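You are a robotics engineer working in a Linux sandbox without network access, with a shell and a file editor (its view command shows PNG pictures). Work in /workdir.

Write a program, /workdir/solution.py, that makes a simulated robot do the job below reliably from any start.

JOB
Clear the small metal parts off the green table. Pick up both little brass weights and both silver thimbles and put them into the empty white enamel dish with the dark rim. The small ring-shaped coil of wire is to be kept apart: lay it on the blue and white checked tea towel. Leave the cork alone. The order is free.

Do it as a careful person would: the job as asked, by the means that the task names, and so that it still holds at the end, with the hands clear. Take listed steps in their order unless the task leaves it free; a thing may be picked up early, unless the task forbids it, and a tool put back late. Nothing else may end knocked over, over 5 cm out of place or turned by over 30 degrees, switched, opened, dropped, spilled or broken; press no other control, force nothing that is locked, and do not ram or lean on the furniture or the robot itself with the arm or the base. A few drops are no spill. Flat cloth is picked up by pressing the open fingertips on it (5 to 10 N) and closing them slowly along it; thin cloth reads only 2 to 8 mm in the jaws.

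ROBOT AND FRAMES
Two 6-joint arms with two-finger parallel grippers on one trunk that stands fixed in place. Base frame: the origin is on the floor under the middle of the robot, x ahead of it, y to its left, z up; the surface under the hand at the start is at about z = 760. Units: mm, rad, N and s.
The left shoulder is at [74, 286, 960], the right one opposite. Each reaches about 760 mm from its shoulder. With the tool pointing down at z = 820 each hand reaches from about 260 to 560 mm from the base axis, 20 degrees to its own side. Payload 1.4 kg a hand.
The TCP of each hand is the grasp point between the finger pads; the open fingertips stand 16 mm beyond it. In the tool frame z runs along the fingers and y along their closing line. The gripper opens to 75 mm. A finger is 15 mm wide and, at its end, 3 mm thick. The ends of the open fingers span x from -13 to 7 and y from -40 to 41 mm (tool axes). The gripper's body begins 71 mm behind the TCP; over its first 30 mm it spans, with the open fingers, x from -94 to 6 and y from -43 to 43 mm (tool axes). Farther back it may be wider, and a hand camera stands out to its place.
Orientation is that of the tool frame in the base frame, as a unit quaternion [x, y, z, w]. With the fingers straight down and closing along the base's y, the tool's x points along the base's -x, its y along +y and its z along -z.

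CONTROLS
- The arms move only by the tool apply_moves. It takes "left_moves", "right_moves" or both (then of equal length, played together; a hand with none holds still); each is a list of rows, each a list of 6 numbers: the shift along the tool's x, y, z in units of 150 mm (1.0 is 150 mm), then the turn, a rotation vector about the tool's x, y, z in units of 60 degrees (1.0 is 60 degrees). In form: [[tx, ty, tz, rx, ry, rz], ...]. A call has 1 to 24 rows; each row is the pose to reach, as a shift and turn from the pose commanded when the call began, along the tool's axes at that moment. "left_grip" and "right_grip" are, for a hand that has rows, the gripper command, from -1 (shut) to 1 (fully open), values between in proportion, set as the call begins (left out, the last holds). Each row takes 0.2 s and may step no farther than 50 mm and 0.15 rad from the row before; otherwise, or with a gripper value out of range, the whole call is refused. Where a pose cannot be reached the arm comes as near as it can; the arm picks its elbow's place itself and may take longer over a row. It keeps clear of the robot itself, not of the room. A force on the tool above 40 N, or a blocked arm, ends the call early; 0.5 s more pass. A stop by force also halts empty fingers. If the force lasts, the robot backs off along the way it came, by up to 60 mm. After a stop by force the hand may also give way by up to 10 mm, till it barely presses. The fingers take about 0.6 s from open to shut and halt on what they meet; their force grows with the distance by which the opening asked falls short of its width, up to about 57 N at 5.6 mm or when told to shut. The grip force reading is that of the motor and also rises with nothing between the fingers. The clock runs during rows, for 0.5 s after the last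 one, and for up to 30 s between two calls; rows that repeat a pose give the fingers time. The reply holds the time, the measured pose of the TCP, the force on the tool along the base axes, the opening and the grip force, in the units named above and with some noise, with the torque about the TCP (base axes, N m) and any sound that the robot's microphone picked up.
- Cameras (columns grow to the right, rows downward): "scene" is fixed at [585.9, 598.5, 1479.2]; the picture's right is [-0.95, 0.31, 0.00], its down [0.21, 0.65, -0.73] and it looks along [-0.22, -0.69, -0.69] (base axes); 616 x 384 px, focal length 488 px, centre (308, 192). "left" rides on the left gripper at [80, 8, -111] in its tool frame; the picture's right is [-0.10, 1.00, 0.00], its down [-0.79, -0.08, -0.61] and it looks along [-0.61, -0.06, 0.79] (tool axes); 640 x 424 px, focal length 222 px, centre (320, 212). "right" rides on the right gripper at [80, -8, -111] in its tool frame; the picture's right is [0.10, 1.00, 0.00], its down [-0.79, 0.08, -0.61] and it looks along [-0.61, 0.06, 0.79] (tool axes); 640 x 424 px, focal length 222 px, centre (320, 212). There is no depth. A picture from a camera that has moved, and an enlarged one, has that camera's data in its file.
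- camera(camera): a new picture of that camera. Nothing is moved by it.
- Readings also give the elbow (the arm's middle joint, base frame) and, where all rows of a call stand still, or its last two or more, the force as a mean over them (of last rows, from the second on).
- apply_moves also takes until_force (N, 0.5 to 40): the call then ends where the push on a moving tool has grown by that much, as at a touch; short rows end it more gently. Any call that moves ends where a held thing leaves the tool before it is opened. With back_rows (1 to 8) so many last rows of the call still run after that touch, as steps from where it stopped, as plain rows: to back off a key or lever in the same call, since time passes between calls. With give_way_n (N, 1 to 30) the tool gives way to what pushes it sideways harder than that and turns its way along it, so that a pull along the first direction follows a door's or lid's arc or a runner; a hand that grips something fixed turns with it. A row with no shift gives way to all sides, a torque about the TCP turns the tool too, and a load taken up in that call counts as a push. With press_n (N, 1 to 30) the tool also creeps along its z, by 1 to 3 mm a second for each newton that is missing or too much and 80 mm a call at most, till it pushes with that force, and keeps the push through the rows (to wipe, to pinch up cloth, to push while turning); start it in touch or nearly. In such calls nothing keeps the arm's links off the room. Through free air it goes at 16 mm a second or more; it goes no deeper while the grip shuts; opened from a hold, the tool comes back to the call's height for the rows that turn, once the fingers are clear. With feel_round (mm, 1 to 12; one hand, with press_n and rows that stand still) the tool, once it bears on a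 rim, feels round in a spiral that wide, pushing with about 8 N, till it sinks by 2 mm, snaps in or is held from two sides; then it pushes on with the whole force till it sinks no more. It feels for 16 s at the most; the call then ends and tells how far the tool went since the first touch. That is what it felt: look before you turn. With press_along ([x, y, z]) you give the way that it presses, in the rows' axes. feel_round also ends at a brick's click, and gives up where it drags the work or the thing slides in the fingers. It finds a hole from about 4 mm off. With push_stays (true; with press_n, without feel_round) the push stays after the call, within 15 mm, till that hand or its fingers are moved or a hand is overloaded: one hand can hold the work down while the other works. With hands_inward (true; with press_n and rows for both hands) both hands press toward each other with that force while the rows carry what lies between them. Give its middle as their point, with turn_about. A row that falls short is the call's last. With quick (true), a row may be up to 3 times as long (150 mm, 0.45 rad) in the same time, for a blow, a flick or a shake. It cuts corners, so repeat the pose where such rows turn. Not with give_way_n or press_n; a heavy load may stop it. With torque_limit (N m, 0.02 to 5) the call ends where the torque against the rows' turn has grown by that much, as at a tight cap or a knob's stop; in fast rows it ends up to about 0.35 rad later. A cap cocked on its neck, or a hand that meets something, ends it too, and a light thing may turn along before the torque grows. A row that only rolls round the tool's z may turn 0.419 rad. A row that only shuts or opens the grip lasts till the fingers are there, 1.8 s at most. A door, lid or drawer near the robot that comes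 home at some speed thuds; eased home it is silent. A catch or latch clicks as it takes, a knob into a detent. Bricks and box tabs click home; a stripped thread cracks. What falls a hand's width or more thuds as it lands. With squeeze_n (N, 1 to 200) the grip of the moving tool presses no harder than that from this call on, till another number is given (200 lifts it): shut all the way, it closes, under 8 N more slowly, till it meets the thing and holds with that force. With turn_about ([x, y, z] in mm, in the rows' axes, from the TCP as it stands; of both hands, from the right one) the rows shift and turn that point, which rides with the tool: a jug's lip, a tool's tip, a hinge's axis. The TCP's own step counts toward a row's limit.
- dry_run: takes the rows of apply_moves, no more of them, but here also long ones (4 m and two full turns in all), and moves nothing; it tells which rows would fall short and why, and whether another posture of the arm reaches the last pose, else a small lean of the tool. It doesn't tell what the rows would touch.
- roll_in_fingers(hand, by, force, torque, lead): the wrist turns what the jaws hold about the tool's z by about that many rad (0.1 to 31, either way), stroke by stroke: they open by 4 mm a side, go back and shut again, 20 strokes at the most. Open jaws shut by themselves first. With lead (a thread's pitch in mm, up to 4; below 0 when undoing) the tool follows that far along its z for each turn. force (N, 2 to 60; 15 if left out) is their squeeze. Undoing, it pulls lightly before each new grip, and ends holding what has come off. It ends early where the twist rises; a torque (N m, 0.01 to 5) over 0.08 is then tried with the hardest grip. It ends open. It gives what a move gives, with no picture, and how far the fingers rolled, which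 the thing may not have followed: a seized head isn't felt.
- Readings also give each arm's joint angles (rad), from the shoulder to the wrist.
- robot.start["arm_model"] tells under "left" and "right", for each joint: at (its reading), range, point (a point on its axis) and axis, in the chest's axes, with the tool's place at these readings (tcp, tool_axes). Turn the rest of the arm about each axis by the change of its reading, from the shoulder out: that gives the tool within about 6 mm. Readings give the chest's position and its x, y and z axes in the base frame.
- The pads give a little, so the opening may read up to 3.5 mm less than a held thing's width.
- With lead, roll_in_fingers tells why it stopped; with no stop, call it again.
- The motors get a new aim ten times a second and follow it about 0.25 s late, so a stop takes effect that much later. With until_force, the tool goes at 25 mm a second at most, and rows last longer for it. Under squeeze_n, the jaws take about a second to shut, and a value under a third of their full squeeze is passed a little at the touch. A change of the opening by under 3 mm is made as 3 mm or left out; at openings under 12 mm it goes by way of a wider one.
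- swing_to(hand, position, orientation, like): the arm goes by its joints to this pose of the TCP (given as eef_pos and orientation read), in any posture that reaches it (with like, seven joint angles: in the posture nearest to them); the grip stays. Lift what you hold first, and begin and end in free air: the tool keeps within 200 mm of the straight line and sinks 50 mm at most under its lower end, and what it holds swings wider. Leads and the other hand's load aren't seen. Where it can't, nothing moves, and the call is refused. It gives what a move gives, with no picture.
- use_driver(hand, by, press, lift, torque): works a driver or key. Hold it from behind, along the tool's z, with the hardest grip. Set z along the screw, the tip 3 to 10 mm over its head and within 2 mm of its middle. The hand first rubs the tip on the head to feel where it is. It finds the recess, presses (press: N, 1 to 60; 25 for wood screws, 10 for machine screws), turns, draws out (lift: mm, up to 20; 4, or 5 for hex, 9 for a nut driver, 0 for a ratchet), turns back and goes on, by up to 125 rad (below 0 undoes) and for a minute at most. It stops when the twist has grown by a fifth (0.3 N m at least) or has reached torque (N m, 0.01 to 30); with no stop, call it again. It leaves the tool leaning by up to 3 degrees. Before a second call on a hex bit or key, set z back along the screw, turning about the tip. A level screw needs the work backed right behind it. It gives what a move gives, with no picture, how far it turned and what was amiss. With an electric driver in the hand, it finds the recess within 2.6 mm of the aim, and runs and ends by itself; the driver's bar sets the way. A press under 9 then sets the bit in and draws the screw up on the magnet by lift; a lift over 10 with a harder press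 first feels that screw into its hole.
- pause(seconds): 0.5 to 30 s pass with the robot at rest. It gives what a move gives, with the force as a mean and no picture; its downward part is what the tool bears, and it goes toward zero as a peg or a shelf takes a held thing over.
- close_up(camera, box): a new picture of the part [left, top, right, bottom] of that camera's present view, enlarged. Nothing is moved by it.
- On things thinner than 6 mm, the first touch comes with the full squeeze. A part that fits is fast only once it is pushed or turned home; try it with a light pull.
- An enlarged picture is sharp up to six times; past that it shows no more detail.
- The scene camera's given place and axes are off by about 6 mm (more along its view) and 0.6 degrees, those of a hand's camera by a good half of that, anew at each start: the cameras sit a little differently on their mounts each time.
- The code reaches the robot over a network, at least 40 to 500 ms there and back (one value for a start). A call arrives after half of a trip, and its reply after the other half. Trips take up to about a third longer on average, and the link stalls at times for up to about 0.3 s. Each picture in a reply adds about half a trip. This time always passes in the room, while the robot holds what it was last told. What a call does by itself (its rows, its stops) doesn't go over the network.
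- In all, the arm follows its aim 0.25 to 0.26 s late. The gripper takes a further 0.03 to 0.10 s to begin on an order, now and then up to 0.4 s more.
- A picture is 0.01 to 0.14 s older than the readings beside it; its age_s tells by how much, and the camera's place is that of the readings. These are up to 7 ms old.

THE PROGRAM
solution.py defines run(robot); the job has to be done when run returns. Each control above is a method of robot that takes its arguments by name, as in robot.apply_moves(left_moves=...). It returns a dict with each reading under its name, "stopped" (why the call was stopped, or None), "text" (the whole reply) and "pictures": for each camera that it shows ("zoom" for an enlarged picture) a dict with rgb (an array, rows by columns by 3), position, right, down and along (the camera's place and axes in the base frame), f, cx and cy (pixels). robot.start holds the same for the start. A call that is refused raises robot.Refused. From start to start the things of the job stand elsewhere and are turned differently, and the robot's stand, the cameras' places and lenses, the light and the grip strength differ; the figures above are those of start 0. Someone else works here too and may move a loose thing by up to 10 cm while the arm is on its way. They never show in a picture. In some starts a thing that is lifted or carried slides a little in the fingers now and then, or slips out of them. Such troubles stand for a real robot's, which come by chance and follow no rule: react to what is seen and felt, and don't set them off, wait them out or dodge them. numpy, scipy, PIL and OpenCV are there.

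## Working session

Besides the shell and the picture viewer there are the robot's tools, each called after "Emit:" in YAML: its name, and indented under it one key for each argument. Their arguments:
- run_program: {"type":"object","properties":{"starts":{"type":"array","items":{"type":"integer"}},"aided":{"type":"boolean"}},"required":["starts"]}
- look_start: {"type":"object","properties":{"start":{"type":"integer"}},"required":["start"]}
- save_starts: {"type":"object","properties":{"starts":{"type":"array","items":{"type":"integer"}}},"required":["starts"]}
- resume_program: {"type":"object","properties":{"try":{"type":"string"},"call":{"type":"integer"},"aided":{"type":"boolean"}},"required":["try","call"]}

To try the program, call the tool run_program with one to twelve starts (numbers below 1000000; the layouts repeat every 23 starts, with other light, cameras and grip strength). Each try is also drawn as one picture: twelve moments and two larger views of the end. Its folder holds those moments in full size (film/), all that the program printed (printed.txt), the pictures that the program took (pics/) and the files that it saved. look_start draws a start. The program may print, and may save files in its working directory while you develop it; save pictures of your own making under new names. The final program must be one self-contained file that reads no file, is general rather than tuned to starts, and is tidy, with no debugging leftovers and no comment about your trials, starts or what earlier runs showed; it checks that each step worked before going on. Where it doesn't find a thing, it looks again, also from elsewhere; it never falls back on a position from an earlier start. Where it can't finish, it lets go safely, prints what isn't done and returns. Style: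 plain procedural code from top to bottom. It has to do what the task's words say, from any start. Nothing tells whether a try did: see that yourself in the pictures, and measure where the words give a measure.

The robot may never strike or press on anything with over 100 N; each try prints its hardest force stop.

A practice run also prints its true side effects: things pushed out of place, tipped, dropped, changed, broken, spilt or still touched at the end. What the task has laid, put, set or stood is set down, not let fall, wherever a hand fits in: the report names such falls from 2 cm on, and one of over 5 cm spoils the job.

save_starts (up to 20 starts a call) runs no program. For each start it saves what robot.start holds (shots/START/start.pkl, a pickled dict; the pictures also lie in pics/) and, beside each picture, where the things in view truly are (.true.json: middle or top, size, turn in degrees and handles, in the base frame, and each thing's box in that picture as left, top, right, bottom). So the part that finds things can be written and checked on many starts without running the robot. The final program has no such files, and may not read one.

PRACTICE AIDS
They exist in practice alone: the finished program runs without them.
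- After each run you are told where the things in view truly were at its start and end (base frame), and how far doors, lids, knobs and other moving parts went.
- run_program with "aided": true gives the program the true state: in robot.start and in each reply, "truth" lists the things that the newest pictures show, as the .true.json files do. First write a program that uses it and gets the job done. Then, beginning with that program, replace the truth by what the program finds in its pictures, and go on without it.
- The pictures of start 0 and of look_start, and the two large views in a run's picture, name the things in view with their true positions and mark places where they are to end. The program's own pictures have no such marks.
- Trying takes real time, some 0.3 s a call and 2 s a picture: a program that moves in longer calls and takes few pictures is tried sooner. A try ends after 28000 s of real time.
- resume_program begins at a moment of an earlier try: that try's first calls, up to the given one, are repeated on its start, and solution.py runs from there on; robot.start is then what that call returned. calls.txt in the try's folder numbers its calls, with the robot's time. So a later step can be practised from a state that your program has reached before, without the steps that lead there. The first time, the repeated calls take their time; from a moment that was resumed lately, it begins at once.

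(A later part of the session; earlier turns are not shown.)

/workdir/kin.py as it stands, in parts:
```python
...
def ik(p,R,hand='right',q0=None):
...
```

View /workdir/my/s1.png

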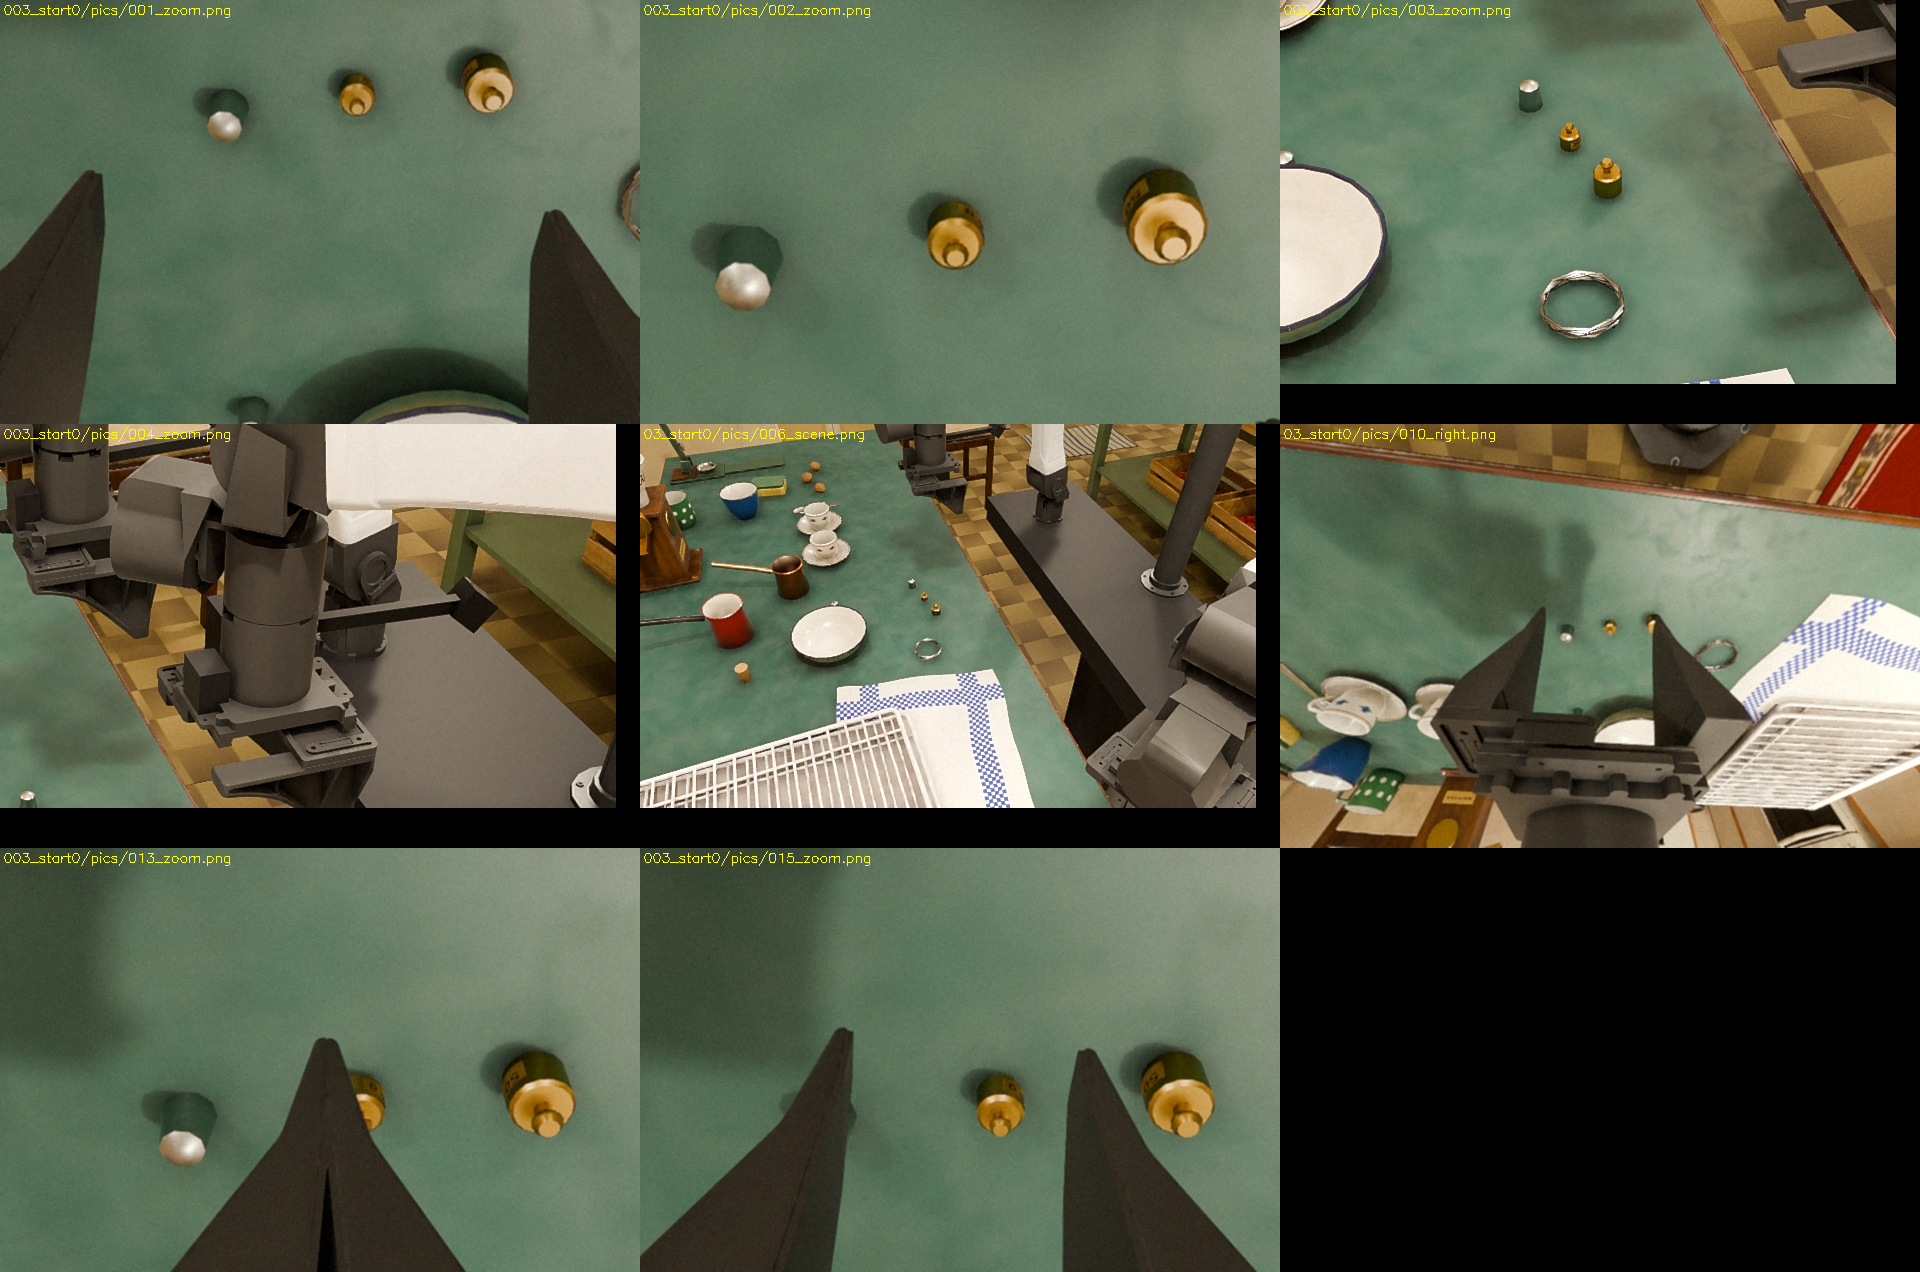

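```bash
cd /workdir; cat > solution.py <<'E'
import pickle,time,numpy as np
from scipy.spatial.transform import Rotation as Rot
def pose(yaw,tilt):
    return (Rot.from_euler('z',yaw)*Rot.from_euler('y',np.pi-tilt))
def run(robot):
    log=[]; S={}
    def rec(tag,f,**k):
        r=f(**k); log.append((tag,k,r,dict(S))); return r
    def go(p,R,step=35,**k):
        p=np.array(p,float)
        d=S['R'].inv().apply(p-S['p']); w=(S['R'].inv()*R).as_rotvec()
        n=int(max(1,np.ceil(np.linalg.norm(d)/step),np.ceil(np.linalg.norm(w)/.12)))
        rows=[list(np.r_[d/150,w/(np.pi/3)]*(i/n)) for i in range(1,n+1)]
        S['p'],S['R']=p,R
        r=rec('mv',robot.apply_moves,right_moves=rows,**k)
        e=np.array(r['right_eef_pos'])-p; ew=np.degrees((Rot.from_quat(r['right_orientation'])*R.inv()).as_rotvec())
        print(np.round(p),'err',np.round(e,1),np.round(ew,1),r['right_ft_force'],r['stopped'])
        return r
    def radial(p,t,roll=0): return pose(np.arctan2(p[1]+300,p[0]-60)+np.radians(roll),np.radians(t))
    rec('swingL',robot.swing_to,hand='left',position=[200,480,1050],orientation=list(pose(0.8,0).as_quat()))
    S['p']=np.array([320,-250,1000.]);S['R']=pose(0,0)
    rec('swing',robot.swing_to,hand='right',position=list(S['p']),orientation=list(S['R'].as_quat()))
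    rec('scene',robot.camera,camera='scene')
    for p,t,roll in [((320,-250,1000),0,0),((420,-200,1020),0,0),((450,-150,980),-10,0),((300,-100,950),0,0),((260,-300,900),0,0),((260,-200,860),0,0),((260,-200,860),20,0),((330,-150,860),20,0),((330,-150,860),0,0),((330,-150,860),0,-40),((330,-150,860),0,40),((400,-300,860),15,0),((420,-100,860),15,0),((480,-180,880),15,0),((540,-150,890),30,0),((600,-150,900),35,0),((380,50,880),20,0),((320,-250,1000),0,0)]:
        go(p,radial(p,t,roll))
        rec('pic',robot.camera,camera='right')
    # touch tests
    for p,t in [((330,-420,820),0),((440,-370,820),20)]:
        R=radial(p,t)
        go((p[0],p[1],900),R)
        go(p,R,right_grip=0)
        for z in [800,790,785,780,777,774,771,768,765,762,759,756]:
            r=go((p[0],p[1],z),R)
            if r['stopped']: break
        rec('pic',robot.camera,camera='right')
        for z in [765,775,785,820]:
            r=go((p[0],p[1],z),R)
        go((p[0],p[1],900),R)
    pickle.dump(log,open('log.pkl','wb'))
E
```

```text
(no output)
```

Emit:
run_program:
  starts: [4,22,18]
  aided: true

```text
start 4: the program crashed; ended at 0 s after 1 calls; force stops 0; side effects: none; picture: runs/004_start4/film.png
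truly, at the start (base frame, mm): coil of wire middle [478.0, -55.0, 765.0], turned -101.0 degrees; tea towel middle [499.0, 209.0, 761.0], its own corners [[375.0, 445.0, 761.0], [326.0, 25.0, 761.0], [617.0, -18.0, 767.0], [668.0, 399.0, 761.0]], 100% lying open; thimble middle [424.0, -261.0, 770.0], turned 44.0 degrees; nut dish middle [616.0, -133.0, 781.0], turned -17.0 degrees; thimble middle [365.0, -186.0, 770.0], turned 16.0 degrees; fifty gram weight middle [360.0, -101.0, 773.0], turned -45.0 degrees; twenty gram weight middle [486.0, -196.0, 770.0], turned 38.0 degrees; coffee cup middle [575.0, -459.0, 790.0], turned -120.0 degrees; saucer middle [580.0, -450.0, 769.0], turned -103.0 degrees; coffee pot middle [728.0, -350.0, 810.0], turned -10.0 degrees; coffee cup middle [575.0, -599.0, 790.0], turned -120.0 degrees
truly, at the end (base frame, mm): coil of wire middle [478.0, -55.0, 765.0], turned -101.0 degrees; tea towel middle [499.0, 209.0, 761.0], its own corners [[375.0, 445.0, 761.0], [326.0, 25.0, 761.0], [617.0, -18.0, 767.0], [668.0, 399.0, 761.0]], 100% lying open; thimble middle [424.0, -261.0, 770.0], turned 44.0 degrees; nut dish middle [616.0, -133.0, 781.0], turned -17.0 degrees; thimble middle [365.0, -186.0, 770.0], turned 16.0 degrees; fifty gram weight middle [360.0, -101.0, 773.0], turned -45.0 degrees; twenty gram weight middle [486.0, -196.0, 770.0], turned 38.0 degrees; coffee cup middle [575.0, -459.0, 790.0], turned -120.0 degrees; saucer middle [580.0, -450.0, 769.0], turned -103.0 degrees; coffee pot middle [728.0, -350.0, 810.0], turned -10.0 degrees; coffee cup middle [575.0, -599.0, 790.0], turned -120.0 degrees
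Traceback (most recent call last):
  File "solution.py", line 20, in run
    rec('swingL',robot.swing_to,hand='left',position=[200,480,1050],orientation=list(pose(0.8,0).as_quat()))
    ~~~^^^^^^^^^^^^^^^^^^^^^^^^^^^^^^^^^^^^^^^^^^^^^^^^^^^^^^^^^^^^^^^^^^^^^^^^^^^^^^^^^^^^^^^^^^^^^^^^^^^^^
  File "solution.py", line 8, in rec
    r=f(**k); log.append((tag,k,r,dict(S))); return r
Refused: it found no way there; nothing moved

start 22: the program crashed; ended at 0 s after 1 calls; force stops 0; side effects: none; picture: runs/004_start22/film.png
truly, at the start (base frame, mm): coil of wire middle [501.0, -86.0, 765.0], turned 9.0 degrees; tea towel middle [499.0, 209.0, 761.0], its own corners [[375.0, 445.0, 761.0], [326.0, 25.0, 761.0], [617.0, -18.0, 767.0], [668.0, 399.0, 761.0]], 100% lying open; thimble middle [359.0, -183.0, 770.0], turned 172.0 degrees; nut dish middle [642.0, -112.0, 781.0], turned 76.0 degrees; thimble middle [439.0, -253.0, 770.0], turned -11.0 degrees; fifty gram weight middle [347.0, -70.0, 773.0], turned -138.0 degrees; twenty gram weight middle [405.0, -141.0, 770.0], turned -85.0 degrees
truly, at the end (base frame, mm): coil of wire middle [501.0, -86.0, 765.0], turned 9.0 degrees; tea towel middle [499.0, 209.0, 761.0], its own corners [[375.0, 445.0, 761.0], [326.0, 25.0, 761.0], [617.0, -18.0, 767.0], [668.0, 399.0, 761.0]], 100% lying open; thimble middle [359.0, -183.0, 770.0], turned 172.0 degrees; nut dish middle [642.0, -112.0, 781.0], turned 76.0 degrees; thimble middle [439.0, -253.0, 770.0], turned -11.0 degrees; fifty gram weight middle [347.0, -70.0, 773.0], turned -138.0 degrees; twenty gram weight middle [405.0, -141.0, 770.0], turned -85.0 degrees
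Traceback (most recent call last):
  File "solution.py", line 20, in run
    rec('swingL',robot.swing_to,hand='left',position=[200,480,1050],orientation=list(pose(0.8,0).as_quat()))
    ~~~^^^^^^^^^^^^^^^^^^^^^^^^^^^^^^^^^^^^^^^^^^^^^^^^^^^^^^^^^^^^^^^^^^^^^^^^^^^^^^^^^^^^^^^^^^^^^^^^^^^^^
  File "solution.py", line 8, in rec
    r=f(**k); log.append((tag,k,r,dict(S))); return r
Refused: it found no way there; nothing moved

start 18: the program crashed; ended at 0 s after 1 calls; force stops 0; side effects: none; picture: runs/004_start18/film.png
truly, at the start (base frame, mm): coil of wire middle [438.0, -69.0, 765.0], turned 128.0 degrees; tea towel middle [499.0, 209.0, 761.0], its own corners [[375.0, 445.0, 761.0], [326.0, 25.0, 761.0], [617.0, -18.0, 767.0], [668.0, 399.0, 761.0]], 100% lying open; thimble middle [329.0, -57.0, 770.0], turned -103.0 degrees; nut dish middle [595.0, -134.0, 781.0], turned -174.0 degrees; thimble middle [417.0, -215.0, 770.0], turned -166.0 degrees; fifty gram weight middle [297.0, 5.0, 773.0], turned 150.0 degrees; twenty gram weight middle [376.0, -222.0, 770.0], turned -57.0 degrees; coffee cup middle [575.0, -459.0, 790.0], turned -120.0 degrees; saucer middle [580.0, -450.0, 769.0], turned -103.0 degrees; coffee pot middle [728.0, -350.0, 810.0], turned -10.0 degrees
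truly, at the end (base frame, mm): coil of wire middle [438.0, -69.0, 765.0], turned 128.0 degrees; tea towel middle [499.0, 209.0, 761.0], its own corners [[375.0, 445.0, 761.0], [326.0, 25.0, 761.0], [617.0, -18.0, 767.0], [668.0, 399.0, 761.0]], 100% lying open; thimble middle [329.0, -57.0, 770.0], turned -103.0 degrees; nut dish middle [595.0, -134.0, 781.0], turned -174.0 degrees; thimble middle [417.0, -215.0, 770.0], turned -166.0 degrees; fifty gram weight middle [297.0, 5.0, 773.0], turned 150.0 degrees; twenty gram weight middle [376.0, -222.0, 770.0], turned -57.0 degrees; coffee cup middle [575.0, -459.0, 790.0], turned -120.0 degrees; saucer middle [580.0, -450.0, 769.0], turned -103.0 degrees; coffee pot middle [728.0, -350.0, 810.0], turned -10.0 degrees
Traceback (most recent call last):
  File "solution.py", line 20, in run
    rec('swingL',robot.swing_to,hand='left',position=[200,480,1050],orientation=list(pose(0.8,0).as_quat()))
    ~~~^^^^^^^^^^^^^^^^^^^^^^^^^^^^^^^^^^^^^^^^^^^^^^^^^^^^^^^^^^^^^^^^^^^^^^^^^^^^^^^^^^^^^^^^^^^^^^^^^^^^^
  File "solution.py", line 8, in rec
    r=f(**k); log.append((tag,k,r,dict(S))); return r
Refused: it found no way there; nothing moved
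```

```bash
cd /workdir; python3 - <<'E'
from kin import *
for p,y,t in [((200,480,1050),.8,0),((280,420,1000),.4,0),((200,480,1000),.9,0),((150,540,1000),1.2,0)]:
    print(p,ik(np.array(p,float),pose(y,t),'left'))
for p,t,roll in [((320,-250,1000),0,0),((420,-200,1020),0,0),((420,-200,980),0,0),((450,-150,980),-10,0),((450,-150,980),10,0),((300,-100,950),0,0),((260,-300,900),0,0),((260,-200,860),0,0),((260,-200,860),20,0),((330,-150,860),20,0),((330,-150,860),0,0),((330,-150,860),0,-40),((330,-150,860),0,40),((400,-300,860),15,0),((420,-100,860),15,0),((480,-180,880),15,0),((540,-150,890),30,0),((600,-150,900),35,0),((380,50,880),20,0),((320,-250,1000),0,0)]:
    q,e=ik(np.array(p,float),pose(np.arctan2(p[1]+300,p[0]-60)+np.radians(roll),np.radians(t)))
    print(p,t,np.round(q,2),round(e,1))
E
sed -i 's/position=\[200,480,1050\],orientation=list(pose(0.8,0)/position=[200,480,1000],orientation=list(pose(0.9,0)/; s/((420,-200,1020),0,0),((450,-150,980),-10,0)/((420,-200,960),0,0),((450,-150,980),15,0)/' solution.py
```

```text
(200, 480, 1050) (array([-0.89185174, -0.00761169,  1.5763373 ,  1.53589   ,  1.57156575,
       -0.09173743]), np.float64(10.285357772266579))
(280, 420, 1000) (array([-0.48463682,  0.0861372 ,  1.65684703,  1.39874537,  1.57085044,
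       -0.08448947]), np.float64(2.0045390559024862e-13))
(200, 480, 1000) (array([-9.08440143e-01,  9.30577984e-04,  1.74593859e+00,  1.39485754e+00,
        1.57085045e+00, -8.29278997e-03]), np.float64(1.0518171310433407e-13))
(150, 540, 1000) (array([-1.21063026,  0.10870439,  1.63197806,  1.40104434,  1.57085045,
       -0.01048291]), np.float64(3.1307113170867366e-13))
(320, -250, 1000) 0 [ 0.19  0.14  1.59  1.41  1.57 -0.  ] 0.0
(420, -200, 1020) 0 [ 0.27  0.53  1.01  1.54  1.57 -0.  ] 15.9
(420, -200, 980) 0 [ 0.27  0.6   1.04  1.5   1.57 -0.  ] 0.0
(450, -150, 980) -10 [ 0.37  0.75  0.86  1.54  1.57 -0.  ] 41.0
(450, -150, 980) 10 [ 0.37  0.61  1.01  1.35  1.57 -0.  ] 0.0
(300, -100, 950) 0 [ 0.69  0.33  1.56  1.25  1.57 -0.  ] 0.0
(260, -300, 900) 0 [-0.   -0.05  2.2   0.99  1.57 -0.  ] 0.0
(260, -200, 860) 0 [ 0.46  0.1   2.22  0.82  1.57 -0.  ] 0.0
(260, -200, 860) 20 [ 0.46 -0.23  2.52  0.5   1.57 -0.  ] 0.0
(330, -150, 860) 20 [ 0.51  0.1   2.21  0.48  1.57 -0.  ] 0.0
(330, -150, 860) 0 [ 0.51  0.4   1.83  0.91  1.57 -0.  ] 0.0
(330, -150, 860) 0 [0.42 0.37 1.88 0.9  1.57 0.62] 0.0
(330, -150, 860) 0 [ 0.59  0.37  1.88  0.9   1.57 -0.62] 0.0
(400, -300, 860) 15 [-0.    0.28  1.98  0.62  1.57 -0.  ] 0.0
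(420, -100, 860) 15 [ 0.51  0.53  1.62  0.73  1.57 -0.  ] 0.0
(480, -180, 880) 15 [ 0.28  0.61  1.42  0.86  1.57 -0.  ] 0.0
(540, -150, 890) 30 [ 0.3   0.63  1.4   0.59  1.57 -0.  ] 0.0
(600, -150, 900) 35 [ 0.27  0.79  1.11  0.63  1.57 -0.  ] 0.0
(380, 50, 880) 20 [ 0.83  0.68  1.31  0.8   1.57 -0.  ] 0.0
(320, -250, 1000) 0 [ 0.19  0.14  1.59  1.41  1.57 -0.  ] 0.0
```

Emit:
run_program:
  starts: [4,22,18]
  aided: true

```text
start 4: the program ran to its end; ended at 74 s after 79 calls; force stops 0; side effects: none; picture: runs/005_start4/film.png
truly, at the start (base frame, mm): coil of wire middle [478.0, -55.0, 765.0], turned -101.0 degrees; tea towel middle [499.0, 209.0, 761.0], its own corners [[375.0, 445.0, 761.0], [326.0, 25.0, 761.0], [617.0, -18.0, 767.0], [668.0, 399.0, 761.0]], 100% lying open; thimble middle [424.0, -261.0, 770.0], turned 44.0 degrees; nut dish middle [616.0, -133.0, 781.0], turned -17.0 degrees; thimble middle [365.0, -186.0, 770.0], turned 16.0 degrees; fifty gram weight middle [360.0, -101.0, 773.0], turned -45.0 degrees; twenty gram weight middle [486.0, -196.0, 770.0], turned 38.0 degrees; coffee cup middle [575.0, -459.0, 790.0], turned -120.0 degrees; saucer middle [580.0, -450.0, 769.0], turned -103.0 degrees; coffee pot middle [728.0, -350.0, 810.0], turned -10.0 degrees; coffee cup middle [575.0, -599.0, 790.0], turned -120.0 degrees
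truly, at the end (base frame, mm): coil of wire middle [478.0, -55.0, 765.0], turned -101.0 degrees; tea towel middle [499.0, 209.0, 761.0], its own corners [[375.0, 445.0, 761.0], [326.0, 25.0, 761.0], [617.0, -18.0, 767.0], [668.0, 399.0, 761.0]], 100% lying open; thimble middle [424.0, -261.0, 770.0], turned 44.0 degrees; nut dish middle [616.0, -133.0, 781.0], turned -17.0 degrees; thimble middle [365.0, -186.0, 770.0], turned 16.0 degrees; fifty gram weight middle [360.0, -101.0, 773.0], turned -45.0 degrees; twenty gram weight middle [486.0, -196.0, 770.0], turned 38.0 degrees; coffee cup middle [575.0, -459.0, 790.0], turned -120.0 degrees; saucer middle [580.0, -450.0, 769.0], turned -103.0 degrees; coffee pot middle [728.0, -350.0, 810.0], turned -10.0 degrees; coffee cup middle [575.0, -599.0, 790.0], turned -120.0 degrees; saucer middle [580.0, -590.0, 769.0], turned -98.0 degrees; teaspoon middle [580.0, -690.0, 762.0], turned -85.0 degrees; coffee pot middle [858.0, -220.0, 816.0], turned 10.0 degrees; cork middle [780.0, -100.0, 777.0], turned -90.0 degrees
3] None
[ 330. -420.  774.] err [ 3.  -2.3  3. ] [-0.5 -0.4  0.2] [0.0, -0.2, 2.0] None
[ 330. -420.  771.] err [ 2.8 -2.4  5. ] [-0.5 -0.4  0.1] [0.4, -0.6, 4.5] None
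[ 330. -420.  768.] err [ 3.  -2.   7.9] [-0.5 -0.4  0.2] [0.0, -1.4, 5.7] None
[ 330. -420.  765.] err [ 3.  -2.  10.7] [-0.5 -0.4  0.2] [2.1, -0.6, 6.6] None
[ 330. -420.  762.] err [ 3.1 -2.5 13.6] [-0.5 -0.4  0.2] [-0.5, -0.5, 9.0] None
[ 330. -420.  759.] err [ 3.1 -2.5 16.4] [-0.5 -0.4  0.2] [0.1, -0.9, 11.5] None
[ 330. -420.  756.] err [ 3.  -2.7 19.2] [-0.5 -0.4  0.1] [-1.6, 0.2, 12.0] None
[ 330. -420.  765.] err [ 2.8 -3.  10.5] [-0.5 -0.4  0.1] [-0.5, -0.2, 7.2] None
[ 330. -420.  775.] err [ 2.8 -1.8  1.8] [-0.3 -0.3  0.2] [1.9, -2.1, -1.4] None
[ 330. -420.  785.] err [-1.2 -0.6 -3.3] [-0.   0.4  0.1] [4.7, -1.4, -2.1] None
[ 330. -420.  820.] err [-4.3  1.2 -3.7] [0.2 0.8 0.1] [2.7, -1.8, -2.9] None
[ 330. -420.  900.] err [-2.3  0.4 -4.7] [ 0.2  0.8 -0.1] [1.0, 0.4, -3.1] None
[ 440. -370.  900.] err [-1.1  1.6  0.6] [ 0.3  0.1 -0.3] [-7.4, 1.9, -1.2] None
[ 440. -370.  820.] err [ 3.3 -0.2  6.5] [ 0.1 -0.6 -0.3] [0.8, 0.9, 2.0] None
[ 440. -370.  800.] err [ 2.4 -0.2  4. ] [ 0.1 -0.5 -0.3] [0.1, -0.8, 1.8] None
[ 440. -370.  790.] err [ 2.8 -0.2  5.5] [ 0.1 -0.5 -0.3] [-0.7, 0.6, 1.4] None
[ 440. -370.  785.] err [ 2.2 -0.1  4.3] [ 0.1 -0.5 -0.3] [-1.3, -0.8, 2.1] None
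[ 440. -370.  780.] err [ 2.7 -0.4  5. ] [ 0.1 -0.5 -0.1] [0.1, -0.5, 1.7] None
[ 440. -370.  777.] err [ 2.3 -0.6  4.3] [-0.  -0.5 -0.2] [0.3, 0.0, 0.5] None
[ 440. -370.  774.] err [ 2.3 -1.   5.9] [ 0.1 -0.5 -0.1] [1.6, 0.1, 3.3] None
[ 440. -370.  771.] err [ 2.4 -0.5  8.6] [ 0.1 -0.5 -0. ] [-1.1, -0.7, 5.6] None
[ 440. -370.  768.] err [ 2.4 -0.8 11.4] [ 0.1 -0.5 -0.1] [-2.6, 0.8, 6.7] None
[ 440. -370.  765.] err [ 2.4 -1.1 14.2] [ 0.1 -0.5 -0.1] [-1.9, 1.1, 9.0] None
[ 440. -370.  762.] err [ 2.5 -0.7 16.9] [ 0.1 -0.5 -0. ] [-2.5, 0.6, 10.7] None
[ 440. -370.  759.] err [ 2.7 -0.5 19.5] [ 0.1 -0.5 -0. ] [-2.9, 0.5, 13.4] None
[ 440. -370.  756.] err [ 2.7 -0.4 22.2] [ 0.1 -0.5 -0. ] [-5.7, 1.2, 15.1] None
[ 440. -370.  765.] err [ 2.7 -0.3 14. ] [ 0.1 -0.5 -0. ] [-1.7, -0.4, 10.2] None
[ 440. -370.  775.] err [ 2.6 -0.2  5.1] [ 0.1 -0.5 -0. ] [0.2, -0.5, 2.9] None
[ 440. -370.  785.] err [ 2.2 -0.1 -4.1] [ 0.1 -0.4 -0.1] [1.1, 0.6, -1.9] None
[ 440. -370.  820.] err [-2.8  1.3 -6.3] [ 0.3  0.7 -0.1] [-1.4, -0.5, -2.5] None
[ 440. -370.  900.] err [-2.6  0.7 -6.7] [ 0.3  0.9 -0.2] [-0.1, 0.2, -1.7] None

start 22: the program ran to its end; ended at 70 s after 79 calls; force stops 0; side effects: none; picture: runs/005_start22/film.png
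truly, at the start (base frame, mm): coil of wire middle [501.0, -86.0, 765.0], turned 9.0 degrees; tea towel middle [499.0, 209.0, 761.0], its own corners [[375.0, 445.0, 761.0], [326.0, 25.0, 761.0], [617.0, -18.0, 767.0], [668.0, 399.0, 761.0]], 100% lying open; thimble middle [359.0, -183.0, 770.0], turned 172.0 degrees; nut dish middle [642.0, -112.0, 781.0], turned 76.0 degrees; thimble middle [439.0, -253.0, 770.0], turned -11.0 degrees; fifty gram weight middle [347.0, -70.0, 773.0], turned -138.0 degrees; twenty gram weight middle [405.0, -141.0, 770.0], turned -85.0 degrees
truly, at the end (base frame, mm): coil of wire middle [501.0, -86.0, 765.0], turned 9.0 degrees; tea towel middle [499.0, 209.0, 761.0], its own corners [[375.0, 445.0, 761.0], [326.0, 25.0, 761.0], [617.0, -18.0, 767.0], [668.0, 399.0, 761.0]], 100% lying open; thimble middle [359.0, -183.0, 770.0], turned 172.0 degrees; nut dish middle [642.0, -112.0, 781.0], turned 76.0 degrees; thimble middle [439.0, -253.0, 770.0], turned -11.0 degrees; fifty gram weight middle [347.0, -70.0, 773.0], turned -138.0 degrees; twenty gram weight middle [405.0, -141.0, 770.0], turned -85.0 degrees; coffee cup middle [575.0, -459.0, 790.0], turned -120.0 degrees; saucer middle [580.0, -450.0, 769.0], turned -103.0 degrees; coffee pot middle [728.0, -350.0, 810.0], turned -10.0 degrees; coffee cup middle [575.0, -599.0, 790.0], turned -120.0 degrees; saucer middle [580.0, -590.0, 769.0], turned -98.0 degrees; teaspoon middle [580.0, -690.0, 762.0], turned -85.0 degrees; coffee pot middle [858.0, -220.0, 816.0], turned 10.0 degrees
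.4] [0.0, -1.0, 1.2] None
[ 330. -420.  774.] err [ 1.4 -1.1  3.8] [-0.3 -0.5  0.4] [-0.2, 0.0, 1.1] None
[ 330. -420.  771.] err [ 1.3 -1.1  5.9] [-0.3 -0.5  0.3] [0.9, -0.9, 3.2] None
[ 330. -420.  768.] err [ 1.3 -1.   8.8] [-0.3 -0.5  0.4] [-1.0, 0.7, 6.7] None
[ 330. -420.  765.] err [ 1.1 -1.5 11.8] [-0.3 -0.5  0.3] [-1.2, -0.2, 9.1] None
[ 330. -420.  762.] err [ 1.3 -1.3 14.7] [-0.3 -0.5  0.3] [-3.7, 2.3, 10.8] None
[ 330. -420.  759.] err [ 1.1 -1.6 17.6] [-0.3 -0.5  0.3] [-3.6, 1.6, 14.0] None
[ 330. -420.  756.] err [ 1.2 -1.5 20.6] [-0.3 -0.5  0.3] [-5.4, 2.5, 14.9] None
[ 330. -420.  765.] err [ 1.2 -1.4 11.8] [-0.3 -0.5  0.3] [-1.8, 1.0, 8.4] None
[ 330. -420.  775.] err [ 1.4 -0.8  2.1] [-0.3 -0.5  0.4] [0.2, -1.1, 0.6] None
[ 330. -420.  785.] err [-3.6  0.6 -5.6] [0.1 0.6 0.2] [1.4, -2.2, -3.1] None
[ 330. -420.  820.] err [-4.7  1.1 -6.1] [0.1 0.7 0.2] [0.1, -0.3, -2.8] None
[ 330. -420.  900.] err [-3.7  1.4 -4.5] [0.3 0.6 0.3] [-2.2, 0.6, -2.1] None
[ 440. -370.  900.] err [-4.9 -1.2  3.5] [ 0.1  0.1 -0.1] [2.0, 0.3, 0.1] None
[ 440. -370.  820.] err [ 1.2 -0.2  3.1] [-0.  -0.6  0.3] [0.6, -0.7, 2.8] None
[ 440. -370.  800.] err [ 1.9 -0.4  2.3] [-0.  -0.5  0.3] [-1.5, 0.0, 2.5] None
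[ 440. -370.  790.] err [0.8 0.  3.5] [-0.  -0.6  0.3] [-0.5, -0.4, 2.2] None
[ 440. -370.  785.] err [ 1.3 -0.6  3.4] [ 0.  -0.5  0.2] [-2.2, 0.2, 2.5] None
[ 440. -370.  780.] err [ 2.2 -0.6  4.2] [-0.  -0.6  0.3] [0.1, -1.4, 2.0] None
[ 440. -370.  777.] err [ 2.  -0.8  5.6] [-0.  -0.7  0.2] [0.2, -0.2, 2.9] None
[ 440. -370.  774.] err [ 2.1 -0.5  4.7] [-0.  -0.5  0.3] [0.1, -0.1, 1.6] None
[ 440. -370.  771.] err [ 1.9 -0.8  5.1] [ 0.  -0.5  0.2] [0.5, 0.3, 3.1] None
[ 440. -370.  768.] err [ 2.8 -1.2  5.4] [ 0.  -0.6  0.2] [-0.6, -0.9, 1.8] None
[ 440. -370.  765.] err [ 2.7 -1.6  8.3] [ 0.  -0.6  0.1] [-0.9, -0.2, 4.8] None
[ 440. -370.  762.] err [ 2.7 -1.5 11.2] [ 0.  -0.6  0.2] [-1.0, 0.7, 8.9] None
[ 440. -370.  759.] err [ 2.7 -1.5 14. ] [ 0.  -0.6  0.2] [-3.2, 0.2, 10.9] None
[ 440. -370.  756.] err [ 2.7 -1.5 17. ] [ 0.  -0.6  0.2] [-2.7, 0.9, 11.1] None
[ 440. -370.  765.] err [ 2.8 -1.   8.3] [ 0.  -0.6  0.2] [-1.1, 0.0, 6.0] None
[ 440. -370.  775.] err [ 2.9 -0.8 -1.3] [ 0.  -0.6  0.2] [3.2, -1.5, -3.0] None
[ 440. -370.  785.] err [-4.1  0.  -6.8] [0.2 0.8 0.2] [-0.7, -0.3, -2.2] None
[ 440. -370.  820.] err [-1.9  0.4 -4.5] [0.2 0.2 0.3] [0.8, -0.8, -2.0] None
[ 440. -370.  900.] err [-2.8  0.3 -5.6] [0.3 0.7 0.1] [0.0, -0.3, -3.2] None

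start 18: the program ran to its end; ended at 94 s after 79 calls; force stops 0; side effects: none; picture: runs/005_start18/film.png
truly, at the start (base frame, mm): coil of wire middle [438.0, -69.0, 765.0], turned 128.0 degrees; tea towel middle [499.0, 209.0, 761.0], its own corners [[375.0, 445.0, 761.0], [326.0, 25.0, 761.0], [617.0, -18.0, 767.0], [668.0, 399.0, 761.0]], 100% lying open; thimble middle [329.0, -57.0, 770.0], turned -103.0 degrees; nut dish middle [595.0, -134.0, 781.0], turned -174.0 degrees; thimble middle [417.0, -215.0, 770.0], turned -166.0 degrees; fifty gram weight middle [297.0, 5.0, 773.0], turned 150.0 degrees; twenty gram weight middle [376.0, -222.0, 770.0], turned -57.0 degrees; coffee cup middle [575.0, -459.0, 790.0], turned -120.0 degrees; saucer middle [580.0, -450.0, 769.0], turned -103.0 degrees; coffee pot middle [728.0, -350.0, 810.0], turned -10.0 degrees
truly, at the end (base frame, mm): coil of wire middle [438.0, -69.0, 765.0], turned 128.0 degrees; tea towel middle [499.0, 209.0, 761.0], its own corners [[375.0, 445.0, 761.0], [326.0, 25.0, 761.0], [617.0, -18.0, 767.0], [668.0, 399.0, 761.0]], 100% lying open; thimble middle [329.0, -57.0, 770.0], turned -103.0 degrees; nut dish middle [595.0, -134.0, 781.0], turned -174.0 degrees; thimble middle [417.0, -215.0, 770.0], turned -166.0 degrees; fifty gram weight middle [297.0, 5.0, 773.0], turned 150.0 degrees; twenty gram weight middle [376.0, -222.0, 770.0], turned -57.0 degrees; coffee cup middle [575.0, -459.0, 790.0], turned -120.0 degrees; saucer middle [580.0, -450.0, 769.0], turned -103.0 degrees; coffee pot middle [728.0, -350.0, 810.0], turned -10.0 degrees; coffee cup middle [575.0, -599.0, 790.0], turned -120.0 degrees; saucer middle [580.0, -590.0, 769.0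], turned -98.0 degrees; teaspoon middle [580.0, -690.0, 762.0], turned -85.0 degrees; coffee pot middle [858.0, -220.0, 816.0], turned 10.0 degrees; cork middle [780.0, -100.0, 777.0], turned -90.0 degrees
 1.6] None
[ 330. -420.  774.] err [ 2.3 -2.3  4.1] [-0.4 -0.4  0.3] [-0.5, -0.5, 2.4] None
[ 330. -420.  771.] err [ 2.  -2.1  4.8] [-0.4 -0.4  0.3] [-0.4, -1.2, 2.2] None
[ 330. -420.  768.] err [ 2.  -2.5  7.5] [-0.5 -0.4  0.2] [-0.8, 0.2, 6.0] None
[ 330. -420.  765.] err [ 2.4 -1.8 10.3] [-0.5 -0.5  0.3] [-0.3, 0.6, 5.7] None
[ 330. -420.  762.] err [ 2.4 -2.1 12.6] [-0.5 -0.4  0.3] [-3.0, 1.9, 8.9] None
[ 330. -420.  759.] err [ 2.3 -2.3 15.4] [-0.5 -0.4  0.3] [-3.0, 0.9, 10.0] None
[ 330. -420.  756.] err [ 2.3 -2.4 18.1] [-0.5 -0.4  0.3] [-3.1, 0.7, 11.9] None
[ 330. -420.  765.] err [ 2.3 -2.5 10. ] [-0.4 -0.4  0.2] [2.2, -0.4, 7.1] None
[ 330. -420.  775.] err [ 1.5 -2.8  1.4] [-0.4 -0.3  0.2] [3.7, -1.0, 0.3] None
[ 330. -420.  785.] err [-3.4 -0.3 -4.2] [0.1 0.8 0.1] [3.1, -1.5, -3.0] None
[ 330. -420.  820.] err [-6.   1.5 -3.9] [0.1 0.9 0.2] [0.7, 0.0, -5.5] None
[ 330. -420.  900.] err [-3.8  0.7 -5.3] [0.1 0.9 0.2] [-0.1, -0.3, -2.3] None
[ 440. -370.  900.] err [-4.3  0.4 -0.3] [ 0.2  0.3 -0.4] [-7.4, 1.2, -1.5] None
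[ 440. -370.  820.] err [ 1.9 -0.8  4.2] [-0.  -0.5 -0.2] [-0.8, 0.1, 2.7] None
[ 440. -370.  800.] err [ 0.6 -0.7  3.6] [-0.  -0.4 -0.2] [0.4, -0.7, 1.7] None
[ 440. -370.  790.] err [ 2.2 -0.5  4. ] [-0.  -0.5 -0.2] [0.6, -0.8, 3.4] None
[ 440. -370.  785.] err [ 2.  -0.5  4.7] [-0.  -0.5 -0.2] [-0.3, -1.1, 2.3] None
[ 440. -370.  780.] err [ 2.1 -0.2  3.9] [ 0.1 -0.5 -0. ] [-0.2, -0.3, 2.1] None
[ 440. -370.  777.] err [ 2.1 -1.   4.3] [-0.  -0.5 -0.2] [0.0, -0.2, 2.1] None
[ 440. -370.  774.] err [ 2.3 -0.3  6.3] [ 0.1 -0.5 -0. ] [-0.3, -1.1, 3.7] None
[ 440. -370.  771.] err [ 2.3 -0.4  8.9] [-0.  -0.5 -0.2] [-2.0, 0.7, 5.4] None
[ 440. -370.  768.] err [ 2.2 -1.3 11.7] [-0.  -0.5 -0.2] [1.4, -0.1, 7.1] None
[ 440. -370.  765.] err [ 2.3 -1.1 14.4] [-0.  -0.4 -0.2] [-1.6, 1.4, 10.4] None
[ 440. -370.  762.] err [ 2.5 -0.7 17.2] [-0.  -0.4 -0.1] [-3.8, 0.8, 10.4] None
[ 440. -370.  759.] err [ 2.4 -0.9 19.9] [-0.  -0.4 -0.1] [-3.8, 0.6, 12.6] None
[ 440. -370.  756.] err [ 2.3 -1.  22.5] [-0.  -0.4 -0.1] [-4.0, 0.2, 16.2] None
[ 440. -370.  765.] err [ 2.4 -1.  14.3] [-0.2 -0.3 -0.1] [-4.0, 0.6, 9.5] None
[ 440. -370.  775.] err [ 2.3 -0.9  5.1] [-0.2 -0.3 -0.1] [0.3, 0.2, 3.7] None
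[ 440. -370.  785.] err [ 2.  -0.8 -3.8] [-0.1 -0.2 -0.1] [1.8, -0.1, -2.1] None
[ 440. -370.  820.] err [-2.1 -0.2 -4.7] [ 0.1  0.8 -0.2] [-0.1, 0.2, -2.6] None
[ 440. -370.  900.] err [-1.   0.5 -7. ] [ 0.2  0.9 -0. ] [-0.2, -0.2, -1.9] None
```

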